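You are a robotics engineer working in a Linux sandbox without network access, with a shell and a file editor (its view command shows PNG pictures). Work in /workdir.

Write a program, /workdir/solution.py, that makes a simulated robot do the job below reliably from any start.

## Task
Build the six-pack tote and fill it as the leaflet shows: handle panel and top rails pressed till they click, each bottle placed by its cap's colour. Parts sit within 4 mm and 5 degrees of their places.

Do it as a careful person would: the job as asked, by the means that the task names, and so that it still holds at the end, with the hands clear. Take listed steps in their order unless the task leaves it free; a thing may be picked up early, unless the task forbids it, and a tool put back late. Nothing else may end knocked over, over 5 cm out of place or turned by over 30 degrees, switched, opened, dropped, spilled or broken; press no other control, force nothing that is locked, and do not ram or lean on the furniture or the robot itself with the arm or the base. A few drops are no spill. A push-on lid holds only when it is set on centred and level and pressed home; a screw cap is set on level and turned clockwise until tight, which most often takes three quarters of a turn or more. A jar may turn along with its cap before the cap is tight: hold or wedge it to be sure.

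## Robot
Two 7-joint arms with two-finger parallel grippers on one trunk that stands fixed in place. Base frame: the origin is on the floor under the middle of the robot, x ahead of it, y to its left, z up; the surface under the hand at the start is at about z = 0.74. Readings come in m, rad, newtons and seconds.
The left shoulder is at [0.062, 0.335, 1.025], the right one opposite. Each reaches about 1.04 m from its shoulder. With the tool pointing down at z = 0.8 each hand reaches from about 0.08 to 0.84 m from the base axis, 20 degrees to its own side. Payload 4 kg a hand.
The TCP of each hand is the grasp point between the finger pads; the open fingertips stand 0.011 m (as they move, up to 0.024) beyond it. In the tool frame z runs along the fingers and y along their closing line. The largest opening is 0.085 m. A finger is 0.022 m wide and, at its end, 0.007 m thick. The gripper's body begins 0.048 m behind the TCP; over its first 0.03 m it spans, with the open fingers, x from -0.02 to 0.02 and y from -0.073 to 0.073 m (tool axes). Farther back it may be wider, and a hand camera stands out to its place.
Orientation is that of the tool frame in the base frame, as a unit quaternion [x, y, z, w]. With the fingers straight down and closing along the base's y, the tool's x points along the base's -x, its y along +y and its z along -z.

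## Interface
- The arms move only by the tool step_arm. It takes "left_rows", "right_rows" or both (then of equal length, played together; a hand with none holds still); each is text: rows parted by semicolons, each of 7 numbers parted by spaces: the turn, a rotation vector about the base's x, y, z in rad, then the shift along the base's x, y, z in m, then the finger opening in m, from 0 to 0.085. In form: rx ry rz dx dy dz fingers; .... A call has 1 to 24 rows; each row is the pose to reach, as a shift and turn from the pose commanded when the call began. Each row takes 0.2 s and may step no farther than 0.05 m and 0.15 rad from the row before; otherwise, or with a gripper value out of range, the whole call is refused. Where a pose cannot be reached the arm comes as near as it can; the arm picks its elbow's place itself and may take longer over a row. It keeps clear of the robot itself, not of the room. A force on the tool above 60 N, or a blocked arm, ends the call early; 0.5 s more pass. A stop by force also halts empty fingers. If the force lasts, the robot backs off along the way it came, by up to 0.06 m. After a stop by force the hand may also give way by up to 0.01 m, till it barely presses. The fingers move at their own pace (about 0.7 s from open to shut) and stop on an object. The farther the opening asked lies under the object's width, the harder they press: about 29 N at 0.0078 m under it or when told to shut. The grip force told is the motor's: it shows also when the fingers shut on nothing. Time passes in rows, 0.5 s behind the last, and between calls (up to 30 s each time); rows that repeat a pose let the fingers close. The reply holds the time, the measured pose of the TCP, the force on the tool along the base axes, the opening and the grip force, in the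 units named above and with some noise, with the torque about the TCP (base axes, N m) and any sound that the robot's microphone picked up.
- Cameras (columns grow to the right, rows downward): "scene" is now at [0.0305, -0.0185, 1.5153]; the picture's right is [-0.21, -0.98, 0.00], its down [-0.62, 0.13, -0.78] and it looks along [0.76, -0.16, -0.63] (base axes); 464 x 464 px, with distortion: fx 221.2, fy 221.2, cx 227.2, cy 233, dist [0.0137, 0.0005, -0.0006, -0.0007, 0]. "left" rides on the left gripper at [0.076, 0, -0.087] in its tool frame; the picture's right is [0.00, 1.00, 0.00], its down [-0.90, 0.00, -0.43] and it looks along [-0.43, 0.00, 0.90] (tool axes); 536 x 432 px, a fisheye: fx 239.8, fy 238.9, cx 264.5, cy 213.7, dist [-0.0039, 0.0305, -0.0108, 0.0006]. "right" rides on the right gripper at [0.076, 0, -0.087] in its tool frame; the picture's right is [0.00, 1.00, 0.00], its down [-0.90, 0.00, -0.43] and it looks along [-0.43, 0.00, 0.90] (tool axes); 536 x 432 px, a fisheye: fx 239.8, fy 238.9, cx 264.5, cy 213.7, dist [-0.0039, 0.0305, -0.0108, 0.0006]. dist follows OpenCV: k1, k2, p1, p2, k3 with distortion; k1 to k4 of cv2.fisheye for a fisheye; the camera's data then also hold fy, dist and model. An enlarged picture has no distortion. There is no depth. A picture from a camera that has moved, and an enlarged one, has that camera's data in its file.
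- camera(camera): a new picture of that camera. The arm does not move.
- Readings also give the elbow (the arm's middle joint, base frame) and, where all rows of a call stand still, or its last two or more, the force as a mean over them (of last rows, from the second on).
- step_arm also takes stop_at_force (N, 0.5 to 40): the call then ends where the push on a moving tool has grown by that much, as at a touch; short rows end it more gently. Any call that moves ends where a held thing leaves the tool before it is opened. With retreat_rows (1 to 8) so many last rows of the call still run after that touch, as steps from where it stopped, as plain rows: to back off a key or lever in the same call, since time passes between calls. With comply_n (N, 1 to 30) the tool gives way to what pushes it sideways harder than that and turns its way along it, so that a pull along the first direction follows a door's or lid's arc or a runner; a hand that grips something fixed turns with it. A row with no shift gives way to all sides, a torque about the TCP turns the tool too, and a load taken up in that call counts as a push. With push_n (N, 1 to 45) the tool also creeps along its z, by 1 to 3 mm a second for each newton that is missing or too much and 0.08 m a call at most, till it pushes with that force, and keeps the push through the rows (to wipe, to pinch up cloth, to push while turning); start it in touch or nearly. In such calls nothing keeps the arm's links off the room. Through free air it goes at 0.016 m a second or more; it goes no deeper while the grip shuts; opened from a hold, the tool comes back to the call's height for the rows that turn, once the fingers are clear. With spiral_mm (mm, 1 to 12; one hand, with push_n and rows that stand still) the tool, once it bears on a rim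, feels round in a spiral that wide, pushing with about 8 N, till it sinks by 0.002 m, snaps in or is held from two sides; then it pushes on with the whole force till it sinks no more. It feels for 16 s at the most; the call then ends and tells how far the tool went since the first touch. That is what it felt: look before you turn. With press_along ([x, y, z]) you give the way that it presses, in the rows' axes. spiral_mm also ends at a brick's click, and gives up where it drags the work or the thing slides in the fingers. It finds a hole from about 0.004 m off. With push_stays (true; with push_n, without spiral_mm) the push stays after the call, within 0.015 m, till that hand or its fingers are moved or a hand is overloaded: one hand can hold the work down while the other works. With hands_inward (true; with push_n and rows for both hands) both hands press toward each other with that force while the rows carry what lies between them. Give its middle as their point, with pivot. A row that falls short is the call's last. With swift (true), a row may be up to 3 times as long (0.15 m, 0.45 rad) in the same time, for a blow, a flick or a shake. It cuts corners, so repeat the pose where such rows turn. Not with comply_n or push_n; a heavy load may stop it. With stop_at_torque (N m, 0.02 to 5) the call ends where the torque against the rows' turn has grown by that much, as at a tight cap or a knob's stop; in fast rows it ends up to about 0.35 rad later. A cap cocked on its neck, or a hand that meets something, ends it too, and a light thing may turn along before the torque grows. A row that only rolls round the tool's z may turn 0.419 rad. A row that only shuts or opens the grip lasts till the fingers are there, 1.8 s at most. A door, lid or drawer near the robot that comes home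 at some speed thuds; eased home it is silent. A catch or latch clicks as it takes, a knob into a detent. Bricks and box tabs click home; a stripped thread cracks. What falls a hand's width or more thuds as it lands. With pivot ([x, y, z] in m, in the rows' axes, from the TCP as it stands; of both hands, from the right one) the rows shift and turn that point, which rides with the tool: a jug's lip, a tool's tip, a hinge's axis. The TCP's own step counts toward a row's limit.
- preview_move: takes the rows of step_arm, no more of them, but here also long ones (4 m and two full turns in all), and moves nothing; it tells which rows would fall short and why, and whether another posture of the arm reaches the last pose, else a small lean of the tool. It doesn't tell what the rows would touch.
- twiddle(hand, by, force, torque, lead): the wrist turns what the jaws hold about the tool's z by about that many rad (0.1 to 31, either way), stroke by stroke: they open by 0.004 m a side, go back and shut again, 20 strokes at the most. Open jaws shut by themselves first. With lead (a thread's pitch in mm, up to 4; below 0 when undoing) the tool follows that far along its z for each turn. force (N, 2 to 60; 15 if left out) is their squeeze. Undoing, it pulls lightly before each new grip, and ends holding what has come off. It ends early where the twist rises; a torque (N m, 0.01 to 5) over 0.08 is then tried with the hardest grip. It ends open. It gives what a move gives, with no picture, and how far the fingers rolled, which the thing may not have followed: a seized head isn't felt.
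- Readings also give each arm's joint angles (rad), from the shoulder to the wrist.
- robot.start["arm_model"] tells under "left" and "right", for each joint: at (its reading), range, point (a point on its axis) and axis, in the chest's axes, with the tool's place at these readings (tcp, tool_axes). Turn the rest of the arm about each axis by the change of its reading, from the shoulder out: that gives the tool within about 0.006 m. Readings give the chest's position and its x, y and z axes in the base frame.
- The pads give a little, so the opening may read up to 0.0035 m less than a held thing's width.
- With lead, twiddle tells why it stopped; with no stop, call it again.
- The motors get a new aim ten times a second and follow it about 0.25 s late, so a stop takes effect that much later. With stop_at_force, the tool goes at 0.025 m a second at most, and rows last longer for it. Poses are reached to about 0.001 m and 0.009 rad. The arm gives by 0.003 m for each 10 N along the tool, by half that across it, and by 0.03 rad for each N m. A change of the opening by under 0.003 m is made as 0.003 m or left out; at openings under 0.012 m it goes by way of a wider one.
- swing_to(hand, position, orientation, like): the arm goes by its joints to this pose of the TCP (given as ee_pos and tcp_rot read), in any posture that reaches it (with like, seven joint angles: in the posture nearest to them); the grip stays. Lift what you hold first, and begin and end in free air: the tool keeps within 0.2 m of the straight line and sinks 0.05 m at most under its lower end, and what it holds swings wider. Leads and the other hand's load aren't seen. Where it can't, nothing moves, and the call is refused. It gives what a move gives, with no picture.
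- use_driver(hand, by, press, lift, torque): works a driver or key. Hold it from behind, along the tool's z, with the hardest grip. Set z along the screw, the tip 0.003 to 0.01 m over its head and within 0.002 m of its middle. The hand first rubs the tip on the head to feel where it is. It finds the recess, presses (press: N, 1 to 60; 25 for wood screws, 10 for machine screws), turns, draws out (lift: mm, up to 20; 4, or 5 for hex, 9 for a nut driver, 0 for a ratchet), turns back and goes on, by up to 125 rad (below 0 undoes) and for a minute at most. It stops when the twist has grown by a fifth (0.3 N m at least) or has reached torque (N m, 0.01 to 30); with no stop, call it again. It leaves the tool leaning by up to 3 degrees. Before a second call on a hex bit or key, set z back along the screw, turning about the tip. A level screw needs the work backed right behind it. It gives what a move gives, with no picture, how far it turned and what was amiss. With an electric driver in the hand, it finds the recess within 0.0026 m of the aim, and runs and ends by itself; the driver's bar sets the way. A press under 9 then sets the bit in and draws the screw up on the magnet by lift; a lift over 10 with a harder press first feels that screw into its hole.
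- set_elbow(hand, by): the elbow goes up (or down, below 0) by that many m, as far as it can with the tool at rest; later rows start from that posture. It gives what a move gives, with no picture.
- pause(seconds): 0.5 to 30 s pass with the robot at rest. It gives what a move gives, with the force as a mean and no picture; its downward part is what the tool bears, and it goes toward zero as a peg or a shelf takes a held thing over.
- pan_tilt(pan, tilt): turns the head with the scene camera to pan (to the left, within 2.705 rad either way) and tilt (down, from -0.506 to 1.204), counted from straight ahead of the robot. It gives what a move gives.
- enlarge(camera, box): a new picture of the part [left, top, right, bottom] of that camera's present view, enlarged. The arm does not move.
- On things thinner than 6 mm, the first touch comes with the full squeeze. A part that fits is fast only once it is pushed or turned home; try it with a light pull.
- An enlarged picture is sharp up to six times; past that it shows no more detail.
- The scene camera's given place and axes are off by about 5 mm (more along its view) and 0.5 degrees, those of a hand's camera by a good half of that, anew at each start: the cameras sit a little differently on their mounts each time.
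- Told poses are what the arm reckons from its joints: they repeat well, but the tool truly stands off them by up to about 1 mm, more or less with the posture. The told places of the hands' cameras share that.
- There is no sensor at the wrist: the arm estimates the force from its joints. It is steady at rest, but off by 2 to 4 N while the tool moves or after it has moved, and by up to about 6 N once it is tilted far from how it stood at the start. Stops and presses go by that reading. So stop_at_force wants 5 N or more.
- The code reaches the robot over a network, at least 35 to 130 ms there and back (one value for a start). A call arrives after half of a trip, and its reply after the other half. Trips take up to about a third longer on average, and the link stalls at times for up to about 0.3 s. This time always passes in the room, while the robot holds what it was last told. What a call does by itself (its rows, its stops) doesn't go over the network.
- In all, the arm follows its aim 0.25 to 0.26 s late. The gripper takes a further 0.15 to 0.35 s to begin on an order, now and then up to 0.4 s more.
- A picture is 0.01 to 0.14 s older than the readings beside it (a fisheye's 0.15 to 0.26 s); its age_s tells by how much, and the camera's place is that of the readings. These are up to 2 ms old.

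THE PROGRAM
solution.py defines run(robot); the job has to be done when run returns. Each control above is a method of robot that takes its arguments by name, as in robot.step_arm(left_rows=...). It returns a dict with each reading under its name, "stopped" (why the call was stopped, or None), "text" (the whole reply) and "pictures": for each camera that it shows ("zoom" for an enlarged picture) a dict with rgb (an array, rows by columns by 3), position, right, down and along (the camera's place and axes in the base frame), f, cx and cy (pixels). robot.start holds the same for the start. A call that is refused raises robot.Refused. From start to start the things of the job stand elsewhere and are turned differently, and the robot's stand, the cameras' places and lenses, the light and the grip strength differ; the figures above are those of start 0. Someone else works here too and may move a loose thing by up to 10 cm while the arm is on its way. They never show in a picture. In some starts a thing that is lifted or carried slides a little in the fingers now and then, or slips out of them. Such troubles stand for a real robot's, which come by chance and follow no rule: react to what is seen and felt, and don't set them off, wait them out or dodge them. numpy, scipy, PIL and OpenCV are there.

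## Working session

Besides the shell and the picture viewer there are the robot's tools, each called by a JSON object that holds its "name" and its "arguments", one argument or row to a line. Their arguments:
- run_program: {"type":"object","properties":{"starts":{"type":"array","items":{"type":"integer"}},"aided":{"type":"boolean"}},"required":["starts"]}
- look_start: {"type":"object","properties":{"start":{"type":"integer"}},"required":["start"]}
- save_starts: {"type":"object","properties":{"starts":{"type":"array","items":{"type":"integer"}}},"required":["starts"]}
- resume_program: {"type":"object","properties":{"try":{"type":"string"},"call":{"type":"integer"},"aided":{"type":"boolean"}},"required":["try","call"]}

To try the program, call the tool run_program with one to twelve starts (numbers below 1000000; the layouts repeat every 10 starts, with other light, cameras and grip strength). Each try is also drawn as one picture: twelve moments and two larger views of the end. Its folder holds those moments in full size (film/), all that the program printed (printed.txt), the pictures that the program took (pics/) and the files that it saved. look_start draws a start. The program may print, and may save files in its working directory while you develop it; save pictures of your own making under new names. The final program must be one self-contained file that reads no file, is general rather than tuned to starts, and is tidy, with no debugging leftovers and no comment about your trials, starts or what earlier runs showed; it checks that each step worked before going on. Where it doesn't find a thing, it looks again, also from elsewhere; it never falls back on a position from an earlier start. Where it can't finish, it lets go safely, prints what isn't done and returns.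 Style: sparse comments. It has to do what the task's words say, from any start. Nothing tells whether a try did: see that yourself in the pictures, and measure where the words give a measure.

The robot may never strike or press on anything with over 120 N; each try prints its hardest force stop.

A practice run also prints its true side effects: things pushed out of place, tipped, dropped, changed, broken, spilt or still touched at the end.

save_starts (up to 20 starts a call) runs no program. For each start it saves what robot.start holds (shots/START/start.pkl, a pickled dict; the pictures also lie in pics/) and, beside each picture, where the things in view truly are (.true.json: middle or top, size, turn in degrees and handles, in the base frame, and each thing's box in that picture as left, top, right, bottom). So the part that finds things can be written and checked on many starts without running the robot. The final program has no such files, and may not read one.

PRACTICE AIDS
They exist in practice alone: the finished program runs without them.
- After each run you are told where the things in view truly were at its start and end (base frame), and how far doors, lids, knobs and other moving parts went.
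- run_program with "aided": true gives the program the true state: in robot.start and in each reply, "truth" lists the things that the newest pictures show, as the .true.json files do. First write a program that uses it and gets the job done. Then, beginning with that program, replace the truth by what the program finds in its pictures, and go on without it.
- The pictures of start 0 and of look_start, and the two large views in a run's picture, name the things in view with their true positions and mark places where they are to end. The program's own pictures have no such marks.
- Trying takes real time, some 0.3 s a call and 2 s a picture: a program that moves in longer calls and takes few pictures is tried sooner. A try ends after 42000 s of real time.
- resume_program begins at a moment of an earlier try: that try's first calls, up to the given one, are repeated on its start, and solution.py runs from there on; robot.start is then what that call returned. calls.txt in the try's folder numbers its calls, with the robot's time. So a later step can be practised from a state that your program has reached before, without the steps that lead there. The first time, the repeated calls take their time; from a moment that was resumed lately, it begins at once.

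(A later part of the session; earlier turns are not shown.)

```bash
cd /workdir; cat src/h_job.py
```

```text
# ---------------------------------------------------------------- the job

IN_HAND = spread(4, 0.5, 4, 0.4, 3, 0.4)
IN_TOTE = spread(0.6, 0.5, 0.3, 0.4, 0.2, 0.3)
GROOVED = (HANDLE_PANEL, PLAIN, NAMED)
WOODWORK = ([(END_PANEL, flat(0, END_AT * MM, 0, 180)), (END_PANEL, flat(0, -END_AT * MM, 0))]
            + [(CROSS_DIVIDER, flat(0, side * DIVIDER_AT * MM, 0)) for side in (-1, 1)] + [(HANDLE_PANEL, flat(0, 0, 0, 90))]
            + [(kind, flat(side * SLAT_AT * MM, 0, level * SLAT_HEIGHT * MM, 90))
               for level, kind in enumerate((PLAIN, NAMED, PLAIN)) for side in (1, -1)])
RAILS = [(TOP_RAIL, flat(0, side * (END_AT + 3) * MM, WALL * MM)) for side in (-1, 1)]
CELLS = [flat(x * MM, y * MM, 0) for x in (36, -36) for y in (70, 0, -70)]


def likes(kind, T):
    """The poses in which a part looks the same as at T."""
    yaws = range(0, 360, 15) if kind in BOTTLES.values() else [0] if kind is END_PANEL else [0, 180]
    return [(T @ flat(0, 0, 0, yaw), 0) for yaw in yaws]


def pushed_side(A, B):
    """The side, as a heading in its own frame, from which two fingers push a thing from A to B; None if they cannot."""
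    step = (A - B)[:2, 3]
    against = math.atan2(step[1], step[0]) / DEG
    side = 90 * round((against - yaw_of(A)) / 90) % 360
    steady = np.linalg.norm(step) > 0.08 * abs(wrap(yaw_of(A) - yaw_of(B))) * DEG
    return side if steady and all(abs(wrap(against - yaw_of(T) - side)) < 22 for T in (A, B)) else None


def behind(shape, side):
    """Tool poses, in a flat thing's frame, with the open fingertips just over the table at one of its sides."""
    out, found = turn("z", side)[:, 0], []
    for lean, roll in product((0, 10, 20, 30, *range(35, 57, 3)), (0, 180)):
        corner = out * ((shape.hull @ out).max() + (np.ptp(shape.hull[:, 2]) - 3 * MM) * np.tan(lean * DEG) + 5 * MM)
        corner[2] = shape.hull[:, 2].min() + 3 * MM
        found.append((pose(corner, pointing(side, lean)) @ pose((0.011, 0, -0.011), turn("z", roll)), lean / 100))
    return found


def tilted(T, point, degrees, axis="y"):
    """T turned about one of its own points."""
    return T @ pose(point, turn(axis, degrees)) @ pose(-np.asarray(point))


class Job(Bench):
    def loose(self, kind):
        return [t for t in self.things if t.kind is kind and t.seat is None]

    def standing(self, thing):
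        return Stage([(thing.T, 0)], self.around(thing), [thing.kind.wide, thing.kind.thickness], 0.03, (0, OUTWARD))

    def seated(self, kind, T, obstacles):
        return Stage(likes(kind, T), obstacles, [kind.loose, kind.thickness], kind.entry + 0.02)

    def choose(self, holds, first, last):
        return choose(self.arms.values(), holds, first, last)

    # ------------------------------------------------------------ making room

    def clearance(self, pieces):
        """A function that tells how far points on the table are from these pieces and from its edge."""
        def cells(points):
            return np.clip((np.asarray(points)[..., :2] - (0.2, -1.2)) / 0.003, 0, (399, 799)).round().astype(np.int32)

        free = np.zeros((800, 400), np.uint8)
        cv2.fillConvexPoly(free, cells(self.rim), 1)
        for shape, T in pieces:
            cv2.fillConvexPoly(free, cv2.convexHull(cells(apply(T, shape.hull))), 0)
        distance = cv2.distanceTransform(free, cv2.DIST_L2, 5) * 0.003
        return lambda points: distance[cells(points)[..., 1], cells(points)[..., 0]]

    def work_place(self):
        """A pose for the floor at which the arms reach all of the tote."""
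        clear = self.clearance(pieces_of(t for t in self.things if t is not self.floor and t.kind is not TOP_RAIL))
        left, right = self.arms["left"], self.arms["right"]

        def mark(T):
            way = min(clear(apply(between(self.floor.T, T, s), FLOOR.wires)).min() for s in (0.25, 0.5, 0.75))
            reach = min(left.slack(T @ pose((0, END_AT * MM, 0.125), pointing(0, 0))),
                        right.slack(T @ pose((SLAT_AT * MM, 0, 0.16), pointing(90, 7))))
            return (3 * min(way, 0.008) + 3 * min(clear(apply(T, FLOOR.wires)).min(), 0.028) + 2 * min(reach, 0.035)
                    - 0.1 * apart(T, self.floor.T)[0] * MM)

        places = [flat(*place, self.floor.T[2, 3], yaw_of(self.floor.T)) for place in grid(self.floor.T[:3, 3], 0.24, 0.008)
                  if 0.55 < place[0] < 0.72 and abs(place[1] + 0.15) < 0.2]
        return max([self.floor.T] + [T for T in places if pushed_side(self.floor.T, T) is not None], key=mark)

    def push_plan(self, thing, goals):
        """The best push to one of these goals, from the side that suits the first of them."""
        side = pushed_side(thing.T, goals[0][0])
        goals = [(T, cost) for T, cost in goals if pushed_side(thing.T, T) == side]
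        return self.choose(behind(thing.pieces[0][0], side), Stage([(thing.T, 0)], self.around(), [WIDE], 0.04),
                           Stage(goals, self.around(thing), [WIDE], 0.04))

    def push(self, thing, plan):
        """Slides a flat thing over the table with two fingers behind it."""
        arm = plan.arm
        self.approach(thing, plan, WIDE)
        T = thing.T @ plan.grasp
        arm.move(shifted(T, 0.025 * UP))
        stopped = arm.move(T, speed=0.004, stop_at_force=6) or arm.move(
            plan.goal @ pose(-5 * MM * unit(plan.grasp[:3, 3] * (1, 1, 0))) @ plan.grasp, speed=0.005, stop_at_force=25)
        arm.move(shifted(arm.aim, 0.045 * UP), speed=0.015)
        thing.T = thing.T if stopped else plan.goal
        self.find(thing)
        note("pushed", thing.name, plan.goal, thing.T)

    def stow(self, rail, floor, keep_free):
        """Brings a rail to a free place from which it can later be put on the tote at this floor pose."""
        others = [t for t in self.things if t not in (rail, self.floor)]
        clear, line = self.clearance(pieces_of(others) + keep_free), np.outer(np.linspace(-0.08, 0.08, 9), (1, 0, 0))
        later = (self.around(rail, self.floor, *(t for t in others if t.base)) + [(FLOOR, floor)]
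                 + [(kind.pieces, floor @ seat) for kind, seat in WOODWORK])
        last = self.seated(TOP_RAIL, floor @ RAILS[0][1], later)

        def onward(spots):
            return self.choose(grasps(TOP_RAIL), Stage(spots, later, [TOP_RAIL.wide], 0.03), last)

        def lift(spots):
            here, table = self.standing(rail), Stage(spots[:40], self.around(rail), [TOP_RAIL.loose], 0.03)
            for _ in range(8 if self.choose(grasps(TOP_RAIL), here, table) else 0):
                then = onward(spots[:200])
                if not then:
                    break
                table.poses = likes(TOP_RAIL, then.start)
                plan = self.choose(grasps(TOP_RAIL), here, table)
                if plan:
                    return plan
                spots = [spot for spot in spots if apart(spot[0], then.start)[0] > 30 or apart(spot[0], then.start)[1] > 10]

        def draw_in(spots):
            goals = [(T, 8 * min(np.linalg.norm(apply(T, line[2:-2]) - arm.shoulder, axis=1).min() for arm in self.arms.values()))
                     for T, _ in spots if pushed_side(rail.T, T) in (90, 270) and apart(T, rail.T)[0] > 30
                     and all(clear(apply(between(rail.T, T, s), line)).min() > 0.02 for s in (0.25, 0.5, 0.75))]
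            return goals and self.push_plan(rail, sorted(goals, key=lambda goal: goal[1])[:150])

        for _ in range(5):
            plan = clear(apply(rail.T, line)).min() > 0.022 and onward([(rail.T, 0)])
            if plan and plan.cost < 1.5:
                return
            places, spots = grid(rail.T[:3, 3], 0.4, 0.016), []
            for angle in range(-90, 90, 10):
                R = flat(0, 0, self.height, yaw_of(rail.T) + angle)
                rooms = clear(places[:, None] + apply(R, line)[:, :2]).min(1)
                spots += [(shifted(R, (*place, 0)), 2 * np.linalg.norm(place - rail.T[:2, 3]) + 20 * max(0.045 - room, 0) + abs(angle) / 200)
                          for place, room in zip(places, rooms) if room > 0.025 and place[0] < 0.88]
            spots.sort(key=lambda spot: spot[1])
            carry = lift([(T, cost) for T, cost in spots if apart(T, rail.T)[0] > 40])
            slide = (not carry or carry.cost > 2) and draw_in(spots)
            if slide:
                self.push(rail, slide)
            elif carry:
                self.take(rail, carry)
                self.put_down(carry.arm, carry.goal)
            else:
                break
        if not plan:
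            raise Trouble("a top rail does not come within reach")

    def make_room(self):
        """Draws the floor and the rails to where the arms can work on them."""
        for _ in range(4):
            goal = self.work_place()
            note("work place", goal)
            if apart(goal, self.floor.T)[0] < 13:
                break
            swept = [(FLOOR, between(self.floor.T, goal, s)) for s in np.linspace(0, 1, 5)]
            for rail in self.loose(TOP_RAIL):
                if gap(rail.placed(), swept) < 0.012:
                    self.stow(rail, goal, swept)
            plan = self.push_plan(self.floor, [(goal, 0)])
            if not plan:
                raise Trouble("the floor is out of reach")
            self.push(self.floor, plan)
        else:
            raise Trouble("the floor does not slide")
        for rail in self.loose(TOP_RAIL):
            self.stow(rail, self.floor.T, self.floor.placed())

    # ------------------------------------------------------------ taking and putting

    def find(self, thing):
        for arm in self.arms.values():
            self.park(arm)
        if not self.locate(thing):
            raise Trouble(f"the {thing.name} is not to be seen")

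    def approach(self, thing, plan, opening):
        """Brings the hand over a thing and measures it from there."""
        arm, before = plan.arm, thing.T
        arm.grip(opening)
        self.travel(arm, shifted(thing.T @ plan.grasp, 0.045 * UP))
        family = self.family(thing)
        views = [self.eyes.look(arm.name), self.eyes.look("scene", together(family).corners())]
        found = self.measure(family, views)
        alone = self.measure([thing], views, IN_RACK, (3, 1.2)) if thing.base else found
        note("approach", thing.name, found, alone, offset(before, thing.T) / spread(1, 1, 1, 1, 1, 1))
        if min(found, alone) < 0.5:
            self.find(thing)
            raise Trouble(f"the {thing.name} was not where it had been")

    def take(self, thing, plan):
        arm, kind = plan.arm, thing.kind
        self.approach(thing, plan, kind.wide)
        T = thing.T @ plan.grasp
        arm.move(shifted(T, 0.04 * UP))
        if arm.move(T, speed=0.005, stop_at_force=8):
            arm.move(shifted(T, 0.045 * UP))
            raise Trouble(f"the fingers met something on the way to the {thing.name}")
        width = arm.grip(0)
        note("took", width / MM, arm.squeeze, offset(T, arm.T) / spread(1, 1, 1, 1, 1, 1))
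        if not -4 * MM < width - kind.thickness < (7 if thing.round else 2) * MM:
            arm.grip(kind.wide)
            arm.move(shifted(T, 0.045 * UP))
            raise Trouble(f"the fingers did not close on the {thing.name}")
        arm.load, arm.hold = thing, inv(arm.T) @ thing.T
        across = arm.hold[1, :3] @ plan.grasp[:3, 3] + arm.hold[1, 3]
        arm.hold = pose((0, -across, 0)) @ arm.hold
        thing.origin, thing.base = (thing.T, thing.base), None
        arm.move(shifted(arm.aim, 0.03 * UP), speed=0.008)

    def release(self, arm):
        thing, arm.load = arm.load, None
        arm.grip(thing.kind.loose)
        arm.move(shifted(arm.aim, 0.045 * UP), speed=0.01)

    def put_down(self, arm, T):
        thing = arm.load
        self.travel(arm, shifted(T, 0.025 * UP) @ inv(arm.hold), 0.025)
        arm.carry(shifted(T, -1 * MM * UP), speed=0.003, stop_at_force=6)
        self.release(arm)
        thing.T = flat(*thing.T[:2, 3], T[2, 3], yaw_of(thing.T))
        if self.measure([thing], [self.eyes.look(arm.name)]) < 0.5:
            self.find(thing)

    # ------------------------------------------------------------ fitting parts

    def place_of(self, kind, seat):
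        """The pose of a seat, going by the end panels where they hold the part."""
        T = self.floor.T @ seat
        ends = {t.seat[1, 3] > 0: t.T @ inv(t.seat) for t in self.things if t.kind is END_PANEL and t.seat is not None}
        if kind is TOP_RAIL:
            return ends[seat[1, 3] > 0] @ seat
        if kind in GROOVED:
            a, b = (apply(ends[side > 0], (seat[0, 3], side * END_AT * MM, WALL * MM)) for side in (-1, 1))
            along = (b - a) * np.sign(seat[1, 0])
            return flat(*(a + b)[:2] / 2, T[2, 3], np.arctan2(along[1], along[0]) / DEG)
        return T

    def watch(self, holder, goal):
        """Brings the other hand's camera to where it best sees the held part meet the tote."""
        arm, held = self.other(holder), holder.load
        marks = self.marks(held, goal)
        holder_eye = self.eyes.place(holder.name)[:3, 3]
        things = pieces_of(self.things) + holder.pieces()
        seen = [~hidden(holder_eye, points, things, -0.7 * MM) for points in marks]
        standing = self.around() + holder.pieces() + holder.pieces(goal @ inv(holder.hold))
        options = []
        for target, heading, lean, distance in product([p.mean(0) for p in marks[::2]], range(0, 360, 20), (20, 35, 50, 65, 78), (0.1, 0.16)):
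            T = pose(target, pointing(heading, lean)) @ pose((-0.03, 0, -distance))
            if arm.slack(T) > 0.02 and not arm.swivel(T):
                camera = T @ self.eyes.riding[arm.name]
                mark = 0
                for points, known in zip(marks, seen):
                    sight = unit(points - camera[:3, 3])
                    fresh = np.linalg.norm(np.cross(sight, unit(points - holder_eye)), axis=1)
                    shown = ~hidden(camera[:3, 3], points, things + hand_at(T, arm.width)[:1], -0.7 * MM) & (sight @ camera[:3, 2] > 0.7)
                    mark += np.sqrt(np.sum(shown * np.where(known, fresh, 1.3) / np.linalg.norm(points - camera[:3, 3], axis=1)))
                options.append((mark - abs(arm.twist(T)) / 40, T))
        tries = 0
        for mark, T in sorted(options, key=lambda option: -option[0]):
            if gap(arm.pieces(T), standing, 0.035) > 0.03 and tries < 3:
                tries += 1
                if route(arm, T, self.around() + holder.pieces()):
                    note("watch", mark, T)
                    return self.travel(arm, T)

    def marks(self, held, goal):
        """Points of the held part, and of the tote, round each end of the edge that goes in first."""
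        own, tote = (np.vstack([apply(T, shape.wires) for shape, T in pieces])
                     for pieces in (held.placed(), pieces_of(self.family(self.floor))))
        half, marks = held.pieces[0][0].hull[:, 0].max(), []
        for side in (-1, 1):
            spot = apply(goal, (side * half, 0, held.kind.entry))
            for points in (own, tote):
                marks.append(points[np.argsort(np.linalg.norm(points - spot, axis=1))[:40:2]])
        return marks

    def sight(self, thing, goal, reach, holder=None):
        """Measures the tote and a part over or in it, in the same pictures."""
        tote = [t for t in self.family(self.floor) if t is not thing]
        marks = np.vstack(self.marks(thing, goal))
        views = [self.eyes.look("scene", np.vstack([thing.corners(), together(tote).corners()]))]
        for name, arm in self.arms.items():
            if apart(arm.aim, arm.rest)[0] > 50:
                eye = self.eyes.place(name)[:3, 3]
                shown = marks[~hidden(eye, marks, pieces_of(self.things) + hand_at(arm.T, arm.width)[:1], -0.7 * MM)]
                views.append(self.eyes.look(name, shown if reach < 5 and len(shown) > 8 else None, 0.02))
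        grip = pose(inv(holder.hold)[:3, 3]) if holder else np.eye(4)
        doubt = spread(3, 3, 3, 2, 2, 0.001) if thing.round else IN_HAND if holder else spread(1.5, 1.5, 2, 1, 1, 1)
        body = Body([(shape, inv(grip) @ T) for shape, T in thing.pieces], thing.T @ grip, doubt)
        whole = together(tote, ON_TABLE * 0.5)
        fit(views, [whole, body], self.around(thing, *tote), (reach, 2, 1.2), CAMERA_DOUBT)
        note("sight", whole.support, whole.seen, body.support, body.seen, offset(self.floor.T, whole.T) / spread(1, 1, 1, 1, 1, 1),
             offset(thing.T @ grip, body.T) / spread(1, 1, 1, 1, 1, 1))
        if min(whole.support, body.support) < 0.4:
            return False
        put(tote, whole.T)
        ends = [t for t in tote if t.kind is END_PANEL]
        if holder and thing.kind in GROOVED + (TOP_RAIL,):
            bodies = [Body(END, self.floor.T @ t.seat, IN_TOTE) for t in ends]
            fit(views, bodies + [body], self.around(thing, *ends), (2, 1.2))
            for end, fitted in zip(ends, bodies):
                end.T = fitted.T
                note("  end", fitted.support, fitted.seen, offset(self.floor.T @ end.seat, end.T) / spread(1, 1, 1, 1, 1, 1))
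        thing.T = body.T @ inv(grip)
        if holder:
            holder.hold = inv(holder.T) @ thing.T
        return True

    def arrive(self, arm, T):
        """Brings the load down to a pose, again and again till it is there exactly."""
        foot = arm.load.pieces[0][0].hull
        foot = foot[foot[:, 2] < foot[:, 2].min() + MM]
        for _ in range(4):
            arm.carry(shifted(T, 7 * MM * UP), T, T, speed=0.004)
            miss = np.abs(apply(T, foot) - apply(arm.load.T, foot))[:, :2].max()
            note("arrive", miss / MM, offset(T, arm.load.T) / spread(1, 1, 1, 1, 1, 1))
            if miss < 0.35 * MM:
                break

    def off_seat(self, thing, T):
        """How far the corners of a part are off their places: sideways, and the highest."""
        misses = apply(thing.T, thing.pieces[0][0].hull) - apply(T, thing.pieces[0][0].hull)
        return np.linalg.norm(misses[:, :2], axis=1).max(), misses[:, 2].max()

    def thread(self, arm, seat, shake):
        """Sets a slat or the handle panel into the grooves, one end after the other; tells whether both are in."""
        thing = arm.load
        side = np.sign(apply(inv(thing.T), self.eyes.place(arm.name)[:3, 3])[0] - inv(arm.hold)[0, 3])
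        corner = np.array([side * 107.5 * MM, 0, 0])

        def at(height, inward, tilt):
            return tilted(self.place_of(thing.kind, seat) @ pose((-side * inward * MM, 0, (WALL + height) * MM)), corner, side * tilt)

        self.arrive(arm, at(3, 1.5, 2.6))
        if not self.sight(thing, self.place_of(thing.kind, seat), 2, arm):
            return False
        self.arrive(arm, at(2, 1.5, 2.6))
        sway = np.array([0, 1, 0, -1] * 3) * shake
        stopped = arm.carry(*[at(0.5 - 0.4 * i, 1.5, 2.6) @ pose((0, s, 0)) for i, s in enumerate(sway)], at(-4.5, 1.5, 2.6),
                            stop_at_force=8)
        stopped = stopped or arm.carry(at(-4.5, -1.3, 2.6), at(-4.5, -1.3, 1.5), *[
            tilted(at(-4.5, -1.3, 1.3 - 0.11 * i), corner, s / 0.215 / DEG, "z") for i, s in enumerate(sway)], at(-5, -1, 0),
            speed=0.003, stop_at_force=10)
        note("thread", stopped, offset(at(0, 0, 0), thing.T) / spread(1, 1, 1, 1, 1, 1))
        return (self.sight(thing, self.place_of(thing.kind, seat), 8, arm)
                and self.off_seat(thing, self.place_of(thing.kind, seat))[1] < (WALL - 2) * MM)

    def insert(self, arm, seat):
        thing, kind = arm.load, arm.load.kind
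        for attempt in range(5):
            goal = self.place_of(kind, seat)
            if attempt:
                arm.move(shifted(arm.aim, (goal[2, 3] + kind.entry + 0.012 - thing.corners()[:, 2].min() * 0 - thing.T[2, 3]) * UP), speed=0.008)
            else:
                self.travel(arm, shifted(goal, (kind.entry + 0.02) * UP) @ inv(arm.hold), 0.03)
                self.watch(arm, goal)
            if not self.sight(thing, goal, 12, arm):
                continue
            if kind in GROOVED:
                if not self.thread(arm, seat, min(attempt, 2) * 0.7 * MM):
                    continue
            else:
                self.arrive(arm, shifted(self.place_of(kind, seat), (kind.entry + 4 * MM) * UP))
                if not self.sight(thing, goal, 2, arm):
                    continue
                self.arrive(arm, shifted(self.place_of(kind, seat), (kind.entry + 3 * MM) * UP))
            goal = self.place_of(kind, seat)
            force = arm.force
            stopped = arm.carry(shifted(goal, -1 * MM * UP), speed=0.004, stop_at_force=10)
            note("down", stopped, offset(goal, thing.T) / spread(1, 1, 1, 1, 1, 1), arm.force - force)
            if self.sight(thing, goal, 8, arm):
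                sideways, high = self.off_seat(thing, self.place_of(kind, seat))
                note("seat", sideways / MM, high / MM)
                if sideways < 3 * MM and high < (7 if kind in (HANDLE_PANEL, TOP_RAIL) else 3.2) * MM:
                    return
        raise Trouble(f"the {kind.name} does not go in")

    def press(self, thing):
        """Presses a part home with the closed fingertips till it clicks."""
        holds = [(pose(thing.kind.top * UP, pointing(heading, lean)) @ pose((0.011 * (lean > 0), 0, -0.024)), lean / 20)
                 for heading, lean in product(range(0, 360, 90), (0, 8, 16, 24))]
        stage = Stage([(thing.T, 0)], self.around(thing), [0], 0.03)
        plan = self.choose(holds, stage, stage)
        arm, touch = plan.arm, thing.T @ plan.grasp
        self.park(self.other(arm))
        arm.grip(0)
        self.travel(arm, shifted(touch, 0.02 * UP))
        force, arm.heard = arm.force, []
        arm.move(shifted(touch, -0.008 * UP), speed=0.002, stop_at_force=6)
        note("touch", (arm.T - touch)[:3, 3] / MM)
        for _ in range(12):
            clicked = bool(arm.heard)
            stopped = arm.move(shifted(arm.aim, -4 * MM * UP), speed=0.002)
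            note("press", (arm.T - touch)[:3, 3] / MM, arm.force - force, arm.heard)
            if clicked or stopped or (arm.force - force)[2] > 48:
                break
        arm.move(shifted(touch, 0.04 * UP), speed=0.01)

    def fit_part(self, kind, seat):
        last = self.seated(kind, self.place_of(kind, seat), self.around())
        plans = [(self.choose(grasps(kind), self.standing(thing), last), thing) for thing in self.loose(kind)]
        plans = [pair for pair in plans if pair[0]]
        if not plans:
            raise Trouble(f"no {kind.name} can be brought to its place")
        plan, thing = min(plans, key=lambda pair: pair[0].cost)
        arm = plan.arm
        note("PLAN", kind.name, arm.name, plan.cost, plan.start @ plan.grasp, plan.goal @ plan.grasp)
        seat = min((T for T, _ in likes(kind, seat)), key=lambda T: apart(self.floor.T @ T, plan.goal)[1])
        self.park(self.other(arm))
        self.take(thing, plan)
        self.insert(arm, seat)
        self.release(arm)
        thing.base, thing.seat = self.floor, seat
        self.sight(thing, self.place_of(kind, seat), 5)
        note("PLACED", kind.name, offset(self.floor.T @ seat, thing.T) / spread(1, 1, 1, 1, 1, 1))
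        if kind in (HANDLE_PANEL, TOP_RAIL):
            self.press(thing)
            self.sight(thing, self.place_of(kind, seat), 5)
            note("PRESSED", kind.name, offset(self.floor.T @ seat, thing.T) / spread(1, 1, 1, 1, 1, 1))
        thing.T = self.floor.T @ seat

    def persist(self, step, *details):
        """Tries a step again, with a fresh look round, for as long as that makes sense."""
        for attempt in range(6):
            try:
                return step(*details)
            except Trouble as trouble:
                note("AGAIN", trouble)
                if attempt == 5 or any(arm.load for arm in self.arms.values()):
                    raise
```

```bash
cd /workdir; cat dev/n.sh dev/build.sh dev/top.py dev/off.py dev/f.py dev/mont.py; dev/n.sh 017 1 "STATE 0" | cut -c1-170 | head -150
```

```text
#!/bin/sh
# n.sh run start [from-pattern] [exclude]
sed -n "/${3:-STATE s}/,\$p" /workdir/runs/$1_start$2/notes.txt | grep -v "${4:-zzzz}" | cut -c1-170
#!/bin/sh
cd /workdir; cat src/[a-y]_*.py dev/head.py "$@" > solution.py; python3 -m pyflakes solution.py 2>/dev/null; python3 -c "import ast;ast.parse(open('solution.py').read())"
exec(open('/workdir/dev/rep.py').read())
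COL={'wood':(120,180,220),'green':(60,140,40),'rack':(40,70,110),'paper':(230,230,230),'red':(40,40,220),'yellow':(0,220,240),'blue':(220,90,30),'glass':(20,40,60),'None':(150,150,150)}
def top(pieces,rim=None,s=560,extra=()):
    im=np.full((int(.85*s),int(1.5*s),3),255,np.uint8)
    P=lambda p:np.round(np.c_[(0.62-np.asarray(p)[:,1])*s,(1.2-np.asarray(p)[:,0])*s]).astype(np.int32)
    if rim is not None: cv2.fillConvexPoly(im,P(rim),(200,190,170))
    for x in np.arange(.4,1.21,.1): cv2.line(im,(0,int((1.2-x)*s)),(im.shape[1],int((1.2-x)*s)),(220,220,220)); cv2.putText(im,'%.1f'%x,(0,int((1.2-x)*s)),0,.4,0)
    for y in np.arange(-.8,.61,.1): cv2.line(im,(int((.62-y)*s),0),(int((.62-y)*s),im.shape[0]),(220,220,220)); cv2.putText(im,'%.1f'%y,(int((.62-y)*s),im.shape[0]-3),0,.35,0)
    L=[(apply(T,c),sh.colour) for sh,T in pieces for c in sh.corners]
    for c,col in sorted(L,key=lambda l:l[0][:,2].max()):
        h=cv2.convexHull(P(c)); cv2.fillConvexPoly(im,h,COL.get(str(col),(150,150,150))); cv2.polylines(im,[h],True,(0,0,0),1)
    return im
class Stub:
    def __init__(self,start): self.start=start
def world(folder,cls=None):
    w=pickle.load(open(folder+'/world.pkl','rb')); st=pickle.load(open(folder+'/log.pkl','rb'))['start']
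    b=(cls or Bench)(Stub(st)); b.rim,b.height=w['rim'],w['height']
    b.table=Shape().solid([(*c/MM,z) for c in b.rim for z in (-40,0)])
    kinds={k.name:k for k in [END_PANEL,CROSS_DIVIDER,HANDLE_PANEL,PLAIN,NAMED,TOP_RAIL,*BOTTLES.values()]}
    shapes={'floor':FLOOR,'leaflet':LEAFLET,'panel rack':PANEL_RACK,'slat rack':SLAT_RACK}
    b.things=[part(kinds[n],T) if n in kinds else Thing(n,shapes[n],T) for n,T,_ in w['things']]
    for t,(_,_,i) in zip(b.things,w['things']): t.base=None if i is None else b.things[i]
    b.floor,b.leaflet=b.things[:2]
    g=grid(np.array([.8,0]),.96,.012); g=np.c_[g,np.full(len(g),b.height)]; b.top=g[b.on_table(g,.01)]
    for a in b.arms.values(): a.T=a.aim=a.rest; a.elbow=a.posture(a.T)[1]
    return b
def views_at(folder,job,calls):
    r=Replay(folder); out=[]
    for c in calls:
        n,kw,rep=r.all[c-1]
        if not rep['pictures']: continue
        for i in range(c-1,-1,-1):
            if 'left_ee_pos' in r.all[i][2]:
                for a in job.arms.values(): l,a.load=a.load,None; a.read(r.all[i][2]); a.load=l
                break
        cam=kw['camera']
        bl=[p for name,a in job.arms.items() for p in a.pieces() if name!=cam or p[0] is not CAMERA]
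        out.append(View(r.pic(c-1),cam,job.eyes.mount[cam],job.eyes.white[cam],bl))
    return out
def crop(v,pts,m=14,size=600,marks=()):
    p=v.project(pts); c=p.mean(0); h=np.ptp(p,axis=0).max()/2+m; s=size/2/h
    M=np.array([[s,0,size/2-s*c[0]],[0,s,size/2-s*c[1]]])
    im=cv2.warpAffine(np.clip(v.picture['rgb'][...,::-1]*1.3/v.white.mean(),0,255).astype(np.uint8),M,(size,size),flags=cv2.INTER_CUBIC)
    for q in marks:
        u=v.project(q)@M[:,:2].T+M[:,2]
        for x in u: cv2.circle(im,tuple(np.round(x).astype(int)),2,(0,255,0),-1)
    return im
import pickle,glob,time
for f in sorted(glob.glob('/workdir/src/[a-y]_*.py')): exec(compile(open(f).read(),f,'exec'))
exec(open('/workdir/dev/mont.py').read().split("if __name__")[0])
np.set_printoptions(precision=3,suppress=True,linewidth=200)
def L(n): return pickle.load(open(n+'.pkl','rb'))
def tool(d,h): return pose(d['state'][h+'_ee_pos'],Rotation.from_quat(d['state'][h+'_tcp_rot']).as_matrix())
def V(n,mount=np.zeros(6)):
    d=L(n); bl=[(gripper_shape(int(1000*d["state"][h+"_gripper_width"])),tool(d,h)) for h in HANDS]
    v=View(d['pic'],d['cam'],mount,blockers=bl); v.d=d; return v
def draw(view,bodies,others=(),s=2,gain=1.2):
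    im=cv2.resize(np.clip(view.picture['rgb'][...,::-1]*gain,0,255).astype(np.uint8),None,fx=s,fy=s,interpolation=cv2.INTER_CUBIC)
    obs=[p for b in bodies for p in b.placed()]+list(others)
    for b in bodies:
        e=Edges(b,view,obs,1.5,7)
        if not e.count: continue
        ok=((np.abs(e.steps)<1.5*np.hypot(.6,.3*e.scale)[:,None])*e.strength).max(1)>.25
        for p,o in zip(e.pixels,ok): cv2.circle(im,tuple(np.round(((p+.5)*s-.5)*8).astype(int)),10,(0,255,0) if o else (0,0,255),-1,cv2.LINE_AA,3)
    return im
def residuals(views,body,others=(),minn=3):
    """per model edge: mean outward residual in mm"""
    for shape,T in body.placed():
        E=np.array(shape.edges); out={}
        for v in views:
            e=Edges(body,v,body.placed()+list(others),1.5,4)
            if not e.count: continue
            P=apply(inv(T),e.points)
            w=e.strength*np.exp(-.5*(e.steps/(1.0*e.scale[:,None]))**2); k=w.argmax(1); r=e.steps[np.arange(e.count),k]/e.scale; ok=w.max(1)>.25
            for i,(a,b,n1,n2) in enumerate(E):
                t=np.clip((P-a)@(b-a)/np.sum((b-a)**2),0,1); on=(np.linalg.norm(a+t[:,None]*(b-a)-P,axis=1)<1e-5)&ok
                if on.sum()>=minn: out.setdefault(i,[]).append('%+.2f(%d)'%(np.median(r[on]),on.sum()))
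        for i in sorted(out): print(np.round(E[i,0]/MM,1),np.round(E[i,1]/MM,1),' '.join(out[i]))
def show(T): return '[%.1f %.1f %.1f] rpy %s'%(*(T[:3,3]/MM),np.round(Rotation.from_matrix(T[:3,:3]).as_euler('xyz',degrees=True),2))
import pickle,sys,numpy as np
np.set_printoptions(precision=1,suppress=True,linewidth=200)
d=pickle.load(open(sys.argv[1]+'/log.pkl','rb'))
for i,(n,kw,r) in enumerate(d['log']):
    if int(sys.argv[2])<=i+1<=int(sys.argv[3]) and n=='step_arm':
        h='left' if 'left_rows' in kw else 'right'
        rows=kw[h+'_rows'].split(';')
        print(i+1,h[0],len(rows),(np.array(rows[-1].split(),float)[3:6]*1000),'p',np.array(r[h+'_ee_pos'])*1000,'F',np.array(r[h+'_ft_force']),'w %.1f'%(r[h+'_gripper_width']*1000),{k:v for k,v in kw.items() if 'rows' not in k},(r['stopped'] or '')[:20])
import sys,pickle,cv2,numpy as np
def mont(ims,out,cols=2,size=700):
    t=[]
    for im in ims:
        s=size/max(im.shape[:2]); im=cv2.resize(im,None,fx=s,fy=s,interpolation=cv2.INTER_CUBIC if s>1 else cv2.INTER_AREA)
        t.append(im)
    H=max(i.shape[0] for i in t); W=max(i.shape[1] for i in t)
    t=[cv2.copyMakeBorder(i,0,H-i.shape[0],0,W-i.shape[1],cv2.BORDER_CONSTANT) for i in t]
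    while len(t)%cols: t.append(t[0]*0)
    cv2.imwrite(out,np.vstack([np.hstack(t[i:i+cols]) for i in range(0,len(t),cols)]))
def load(n):
    if n.endswith('.png') or n.endswith('.jpg'): return cv2.imread(n)
    return np.ascontiguousarray(pickle.load(open(n+'.pkl','rb'))['pic']['rgb'][...,::-1])
if __name__=='__main__':
    mont([load(n) for n in sys.argv[4:]],sys.argv[1],int(sys.argv[2]),int(sys.argv[3]))
 122  208 STATE 0
 122  208 PLAN end panel left 0.00 [690.5 112.1 846.3|179.99 -0.02 11.54] [615.5 -43.3 844.1|180.00 0.01 -174.33]
 128  221 approach end panel 0.91 0.98 [ 0.03 -0.63 -0.07 -0.06 -0.13 -0.07]
 131  227 took 12.10 29.60 [ 0.23 -0.51  0.04  0.39 -0.01  0.11]
 138  243 watch 27.64 [467.6 -21.2 833.3|180.00 -50.00 -20.00]
 142  249 sight 1.00 395 0.95 162 [-0.64  0.26 -0.06 -0.    0.   -0.01] [-0.64  0.13 -1.73  0.9   0.97 -0.16]
 143  252 arrive 0.45 [ 0.09 -0.39 -0.48  0.13  0.17 -0.1 ]
 144  253 arrive 0.98 [ 0.33  0.85  0.21 -0.01 -0.29 -0.09]
 145  255 arrive 0.55 [-0.5  -0.22  0.32  0.13  0.16 -0.21]
 146  257 arrive 0.35 [ 0.1  -0.19  0.32 -0.34 -0.04 -0.1 ]
 149  257 sight 0.99 603 0.97 250 [-0.13  0.13 -0.08 -0.02  0.01 -0.04] [ 0.    0.13 -0.06 -0.08  0.03  0.02]
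 150  259 arrive 0.71 [ 0.26  0.26 -0.13 -0.11 -0.24  0.42]
 151  260 arrive 0.35 [-0.26  0.14 -0.22  0.15  0.31 -0.04]
 152  262 down None [-0.34 -0.03 -0.63  0.13 -0.03 -0.03] [ 1.5 -0.4  1.4]
 155  262 sight 0.99 406 0.98 128 [-0.32 -0.09 -0.03 -0.    0.    0.12] [ 0.27  0.01 -0.19 -0.02 -0.24  0.  ]
 155  262 seat 0.89 -0.39
 160  266 sight 0.99 397 0.95 176 [-0.18  0.02 -0.02 -0.    0.01 -0.01] [-0.41  0.25 -1.22  0.1   0.42 -0.  ]
 160  266 PLACED end panel [-0.8   0.14 -1.98  0.21  0.16 -0.14]
 160  266 STATE 1
 160  266 PLAN end panel left 1.02 [600.5 131.9 855.8|-179.98 -40.09 11.52] [552.1 -266.3 853.5|179.97 -39.98 5.74]
 170  287 approach end panel 0.93 0.98 [-1.29  0.63 -0.14 -0.07 -0.   -0.03]
 173  292 took 12.10 30.30 [-0.09 -0.1   0.2   0.29  0.03 -0.11]
 177  301 watch 14.58 [678.4 -328.2 931.1|180.00 -20.00 80.00]
 181  307 sight 0.95 535 0.90 296 [ 1.    0.6  -0.19  0.   -0.02 -0.09] [ 0.33 -0.83 -1.74  0.43  0.02  0.24]
 182  309 arrive 0.30 [-0.02 -0.24  0.18 -0.09 -0.09  0.05]
 185  309 sight 0.94 625 0.95 492 [-0.31 -0.88  0.02  0.01 -0.01  0.12] [ 0.22 -0.65 -0.34 -0.05  0.11  0.04]
 186  311 arrive 0.33 [-0.32 -0.11  0.67 -0.19  0.03  0.07]
 187  313 down None [ 0.29  0.33 -1.4   0.32  0.01  0.01] [-0.2 -0.5  1. ]
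 190  313 sight 0.93 658 0.89 269 [ 0.23  0.38 -0.12 -0.02 -0.03 -0.01] [ 0.08  0.01  0.01 -0.12 -0.01  0.05]
 190  313 seat 0.69 -1.23
 195  317 sight 0.96 504 0.90 203 [ 0.1  -0.19 -0.13 -0.01 -0.01  0.01] [ 0.21  0.33 -0.2   0.27 -0.18 -0.05]
 195  317 PLACED end panel [ 0.27  0.34 -1.36  0.5  -0.15  0.01]
 195  317 STATE 2
 195  317 PLAN divider right -0.39 [694.6 35.4 820.3|179.99 -14.10 11.55] [619.4 -186.3 817.5|179.97 -14.05 5.77]
 203  332 approach divider 0.93 0.94 [ 0.69  0.12  1.01  0.11 -0.05  0.1 ]
 206  338 took 5.90 28.20 [ 0.96 -0.   -0.44 -0.3   0.03  0.14]
 210  346 watch 31.94 [487.1 -226.9 786.6|180.00 -78.00 20.00]
 215  354 sight 0.95 1389 0.94 147 [-0.75 -0.12 -0.25  0.02 -0.05 -0.11] [-0.6  -0.22 -1.37 -0.19 -0.41  0.12]
 216  357 arrive 0.65 [-0.61 -0.02  0.15  0.1   0.05  0.22]
 217  359 arrive 0.61 [ 0.57 -0.23  0.25  0.1   0.05  0.22]
 218  360 arrive 0.81 [ 0.12  0.47 -0.27  0.06  0.17 -0.36]
 219  362 arrive 0.81 [-0.47 -0.67 -0.1  -0.13 -0.29  0.08]
 222  362 sight 0.97 1608 0.95 222 [-0.1  -0.63 -0.14  0.02 -0.03  0.05] [-0.07 -0.17 -0.47  0.01  0.03 -0.03]
 223  364 arrive 0.27 [-0.2   0.06 -0.49 -0.02  0.23  0.13]
 224  366 down None [ 0.56 -0.01  0.7  -0.16 -0.35  0.12] [ 0.2 -0.3  2.6]
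 227  366 sight 0.94 1405 0.91 116 [ 0.25  0.27 -0.13 -0.   -0.03 -0.03] [ 0.42  0.08 -0.01 -0.01 -0.33 -0.05]
 227  366 seat 1.30 1.64
 232  370 sight 0.95 1363 0.94 181 [ 0.16  0.03 -0.13  0.01 -0.02  0.03] [-0.18  0.   -0.15  0.09  0.19  0.02]
 232  370 PLACED divider [ 0.77 -0.23  0.85 -0.08 -0.43  0.08]
 232  370 STATE 3
 232  370 PLAN divider left -0.70 [707.3 76.9 821.5|-179.94 -14.14 11.67] [631.8 -115.2 816.9|-179.98 -14.19 5.70]
 242  386 approach divider 0.92 0.94 [-0.31  0.21 -0.22  0.03  0.03 -0.11]
 245  391 took 5.90 28.60 [-0.29 -0.12  0.69  0.22  0.23 -0.21]
 249  398 watch 25.17 [519.3 -224.3 907.5|180.00 -35.00 60.00]
 253  403 sight 0.95 1288 0.94 141 [ 0.77  0.47 -0.07  0.02 -0.01 -0.04] [-0.36 -0.86 -1.14 -0.11  0.01  0.29]
 254  405 arrive 0.59 [ 0.53 -0.03  0.13  0.13 -0.3  -0.03]
 255  407 arrive 0.37 [-0.3  -0.08 -0.14 -0.19  0.4   0.05]
 256  409 arrive 0.17 [-0.08  0.12  0.15  0.14 -0.18 -0.03]
 259  409 sight 0.96 1433 0.97 206 [-0.22 -0.4   0.   -0.   -0.01  0.01] [ 0.   -0.5  -0.1   0.2  -0.06 -0.04]
 260  411 arrive 0.27 [-0.05 -0.13  0.29 -0.11  0.01 -0.13]
 261  412 STOP in row 5 (left hand): the force on the tool changed by as much as w
 261  412 down stopped [ 0.34 -0.35 11.22 -0.03 -0.33 -0.01] [-1.8  0.2  0.6]
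 264  412 sight 0.94 1340 0.95 139 [ 0.22 -0.35 -0.06  0.   -0.   -0.02] [-0.2  -0.01 -0.4   0.47  0.45  0.21]
 264  412 seat 0.99 11.11
 268  414 sight 0.95 1282 0.94 144 [ 0.15  0.2  -0.06  0.   -0.   -0.01] [ 0.36 -0.12  0.48 -0.36 -0.84 -0.14]
 269  416 arrive 0.60 [ 0.1  -0.42 -0.37 -0.25 -0.24  0.17]
 270  418 arrive 0.40 [-0.12 -0.21 -0.27 -0.11  0.34  0.18]
 271  420 arrive 0.41 [ 0.09  0.04  0.99  0.41  0.2  -0.33]
 272  421 arrive 0.88 [-0.13  0.79 -0.53 -0.24 -0.01  0.17]
 275  421 sight 0.96 1364 0.96 209 [-0.36 -0.09  0.05 -0.01 -0.   -0.02] [-0.19 -0.24 -0.13  0.    0.39 -0.08]
 276  423 arrive 0.81 [ 0.41 -0.78 -0.08 -0.01 -0.43 -0.1 ]
 277  425 arrive 1.02 [-0.07  0.83  0.1   0.26  0.13 -0.18]
 278  427 arrive 0.65 [-0.29 -0.48  0.11  0.14  0.13 -0.19]
 279  428 arrive 0.63 [-0.04 -0.27  0.18 -0.51 -0.17  0.3 ]
 280  430 down None [-0.02 -0.05  1.31  0.09  0.14  0.26] [-1.2  0.   5.4]
 283  430 sight 0.94 1317 0.93 113 [ 0.21 -0.15 -0.01 -0.01 -0.01  0.03] [ 0.25  0.21 -0.15  0.01 -0.22  0.2 ]
 283  430 seat 0.86 1.24
 288  434 sight 0.94 1278 0.95 159 [ 0.16  0.31 -0.06 -0.    0.    0.01] [ 0.08  0.03 -0.04 -0.1   0.02 -0.17]
 288  434 PLACED divider [ 0.22  0.01  1.16  0.02 -0.06  0.25]
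 288  434 STATE 4
 288  434 PLAN handle panel left -0.54 [673.7 186.3 963.9|-179.89 -40.11 11.58] [626.0 -151.0 959.1|180.00 -40.00 -84.34]
 295  445 approach handle panel 0.90 0.93 [ 0.3  -0.53 -0.13  0.02 -0.04  0.04]
 298  450 took 8.10 30.00 [-0.57  0.21  0.69 -0.03 -0.29 -0.09]
 303  461 watch 29.64 [557.2 -297.2 935.4|180.00 -50.00 40.00]
 307  466 sight 0.94 973 0.90 398 [ 0.28  0.17 -0.02 -0.01 -0.01  0.04] [ 1.65 -0.28 -1.46  0.4   0.05 -0.47]
 307  466   end 0.96 172 [ 0.11 -0.09 -0.26  0.01  0.05 -0.05]
 307  466   end 0.90 231 [-0.07 -0.05 -0.28  0.01 -0.05 -0.04]
 308  469 arrive 1.18 [ 1.03  0.97 -0.19  0.16 -0.17 -0.22]
 309  471 arrive 0.77 [ 0.76  0.49  0.3   0.16 -0.17 -0.22]
 310  472 arrive 1.65 [-0.55 -1.42 -0.53 -0.37  0.01  0.27]
 311  474 arrive 1.13 [-0.54  1.07  0.11  0.33  0.34 -0.16]
 314  474 sight 0.95 1319 0.89 547 [ 0.03  0.23 -0.16 -0.01  0.02  0.03] [-0.57 -0.24  0.78 -0.14  0.04  0.49]
 314  474   end 0.96 256 [ 0.11 -0.13 -0.5  -0.07  0.06 -0.09]
 314  474   end 0.96 377 [-0.13 -0.08 -0.53  0.03  0.01 -0.03]
 315  476 arrive 0.25 [ 0.18 -0.1   0.24  0.02 -0.13  0.22]
 317  484 thread None [-0.4  -1.47 -4.54 -0.26  0.15 -0.  ]
 320  484 sight 0.94 935 0.82 400 [-0.7  -0.03  0.03 -0.   -0.01 -0.03] [ 0.4  -0.08 -0.9   0.34  0.04  0.06]
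 320  484   end 0.95 172 [ 0.25 -0.11 -0.33  0.09  0.08 -0.07]
 320  484   end 0.88 230 [-0.51 -0.1  -0.38 -0.04 -0.13  0.03]
 322  491 down None [0.07 0.75 2.22 0.18 0.19 0.42] [ 1.7 -0.2  4.6]
 325  491 sight 0.94 1028 0.83 269 [ 0.01 -0.15 -0.04  0.02 -0.    0.18] [-0.21 -0.06 -0.    0.09 -0.26 -0.17]
 325  491   end 0.96 199 [ 0.52 -0.18 -0.43  0.    0.1  -0.16]
 325  491   end 0.93 318 [-0.65 -0.17 -0.44 -0.1  -0.01 -0.01]
 325  491 seat 1.46 2.41
 330  496 sight 0.94 1010 0.91 361 [ 0.01  0.02 -0.01  0.02  0.   -0.01] [-0.   -0.13 -0.02 -0.03  0.02  0.02]
 330  496 PLACED handle panel [ 0.65 -0.05  2.19  0.02 -0.11 -0.04]
 338  514 STOP in row 14 (right hand): the force on the tool changed by as much as
 338  514 touch [0.26 0.57 0.53]
 339  515 press [0.36 0.57 0.43] [ 0.5 -1.2  4.4] []
 340  516 press [0.66 0.67 0.23] [-0.5 -1.4  9.7] []
 341  517 TEXT heard: snap
 341  517 press [ 0.36  0.77 -0.67] [-1.6 -1.5 13.6] ['heard: snap']
 342  518 press [ 0.46  0.77 -0.67] [-4.3 -2.8 19.6] ['heard: snap']
 345  520 sight 0.96 842 0.85 312 [ 0.68  0.09 -0.05  0.02  0.03  0.04] [-0.73  0.25 -0.55  0.03  0.1   0.07]
 345  520 PRESSED handle panel [ 0.01 -0.48  1.69  0.07 -0.04 -0.01]
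 345  520 STATE 5
 345  520 PLAN plain slat right 1.52 [623.6 -354.6 784.2|180.00 -6.95 20.09] [696.3 -143.4 793.8|180.00 -7.00 95.93]
 352  530 approach plain slat 0.94 1.00 [ 1.66  0.42 -0.83  0.78  0.02  0.07]
 355  535 took 5.90 28.00 [ 0.11 -0.02  0.44  0.04 -0.11 -0.23]
 359  544 watch 22.71 [665.1 76.1 928.4|180.00 -65.00 -80.00]
 364  550 sight 0.90 1392 0.87 145 [-1.04 -0.27  0.14  0.01  0.05 -0.03] [-0.67  0.08  1.07  0.34  0.01  0.42]
 364  550   end 0.93 325 [ 0.13 -0.14 -0.97  0.01  0.01 -0.16]
 364  550   end 0.91 208 [-0.54 -0.08 -0.36 -0.19 -0.09 -0.05]
 365  554 arrive 0.41 [-0.33  0.21  0.42 -0.03  0.16  0.13]
 366  555 arrive 0.27 [-0.07 -0.02  0.21 -0.03  0.16  0.13]
 369  555 sight 0.91 1717 0.92 174 [-0.25  0.37  0.12 -0.02  0.03  0.09] [-0.53 -0.25 -0.21  0.53 -0.36 -0.04]
 369  555   end 0.94 401 [-0.04 -0.15 -1.29  0.   -0.04 -0.17]
 369  555   end 0.97 241 [-0.07 -0.23 -0.83 -0.23 -0.07 -0.05]
 370  558 arrive 0.55 [ 0.22 -0.32 -0.27  0.15 -0.35 -0.13]
 371  559 arrive 0.68 [ 0.52  0.43  0.22 -0.17 -0.17 -0.11]
 372  561 arrive 0.14 [-0.06  0.1  -0.36  0.18 -0.02  0.02]
 374  569 thread None [-1.22  0.67 -4.28 -0.01 -0.01  0.01]
 377  569 sight 0.92 1373 0.94 133 [-0.06  0.13  0.17 -0.01  0.01 -0.11] [ 0.21 -0.04  0.01  0.25  0.16  0.13]
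 377  569   end 0.93 336 [ 0.05 -0.08 -1.22  0.27 -0.   -0.16]
 377  569   end 0.93 187 [-0.44  0.02 -0.34 -0.23 -0.12 -0.07]
 379  576 down None [ 0.05  0.66 -0.61  0.12  0.22  0.14] [4.2 0.1 3.5]
 382  576 sight 0.92 1241 0.96 47 [-0.28 -0.67  0.2   0.02  0.03  0.08] [-0.   -0.03 -0.42 -0.01  0.01 -0.  ]
 382  576   end 0.88 278 [ 0.1  -0.34 -0.93  0.12  0.1   0.06]
 382  576   end 0.94 187 [-0.84  0.01 -0.42 -0.29 -0.13 -0.01]
 382  576 seat 1.42 -0.71
 387  580 sight 0.92 1440 0.92 74 [ 0.07  0.17 -0.02 -0.01  0.01 -0.08] [-0.   -0.47 -0.08  0.05  0.02  0.08]
 387  580 PLACED plain slat [-0.82 -0.16 -1.45  0.09  0.34  0.06]
 387  580 STATE 6
 387  580 PLAN plain slat right 1.00 [633.6 -387.3 782.3|179.96 0.02 20.15] [553.7 -157.9 793.0|180.00 0.00 95.68]
 394  594 approach plain slat 0.93 1.00 [-0.57  0.43 -0.07  0.74  0.02  0.06]
 397  599 took 5.90 28.80 [-0.52 -0.27 -0.32 -0.01 -0.14 -0.07]
 402  610 watch 27.92 [441.5 -94.4 902.9|180.00 -65.00 0.00]
 407  620 sight 0.87 1101 0.97 220 [ 0.47 -0.36  0.11  0.02  0.04 -0.04] [ 0.73  0.24  2.18  1.01 -0.04  0.75]
 407  620   end 0.90 311 [ 0.79 -0.46 -0.57 -0.05  0.13  0.  ]
 407  620   end 0.90 158 [-0.82  0.13 -0.25 -0.21 -0.22  0.01]
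```

```bash
cd /workdir; ls runs/017_start1 | head -30; ls runs; cat runs/017_start1/printed.txt | head -30
```

```text
calls.txt
film
film.png
log.pkl
notes.txt
pics
printed.txt
solution.py
state_0.pkl
state_1.pkl
state_2.pkl
state_3.pkl
state_4.pkl
state_5.pkl
state_6.pkl
state_7.pkl
state_s.pkl
002_start1
003_start1
004_start1
005_start1
006_start7
007_start10
007_start11
007_start12
007_start13
007_start14
007_start15
007_start16
007_start17
007_start18
007_start19
008_start24
008_start27
009_start24
009_start27
010_start24
010_start27
011_start0
011_start1
011_start2
011_start3
011_start4
011_start5
011_start6
011_start7
011_start8
011_start9
012_start1
012_start3
013_start1
013_start3
014_start1
014_start7
015_start7
016_start1
016_start7
017_start1
017_start7
Trouble('no name slat can be brought to its place')
```

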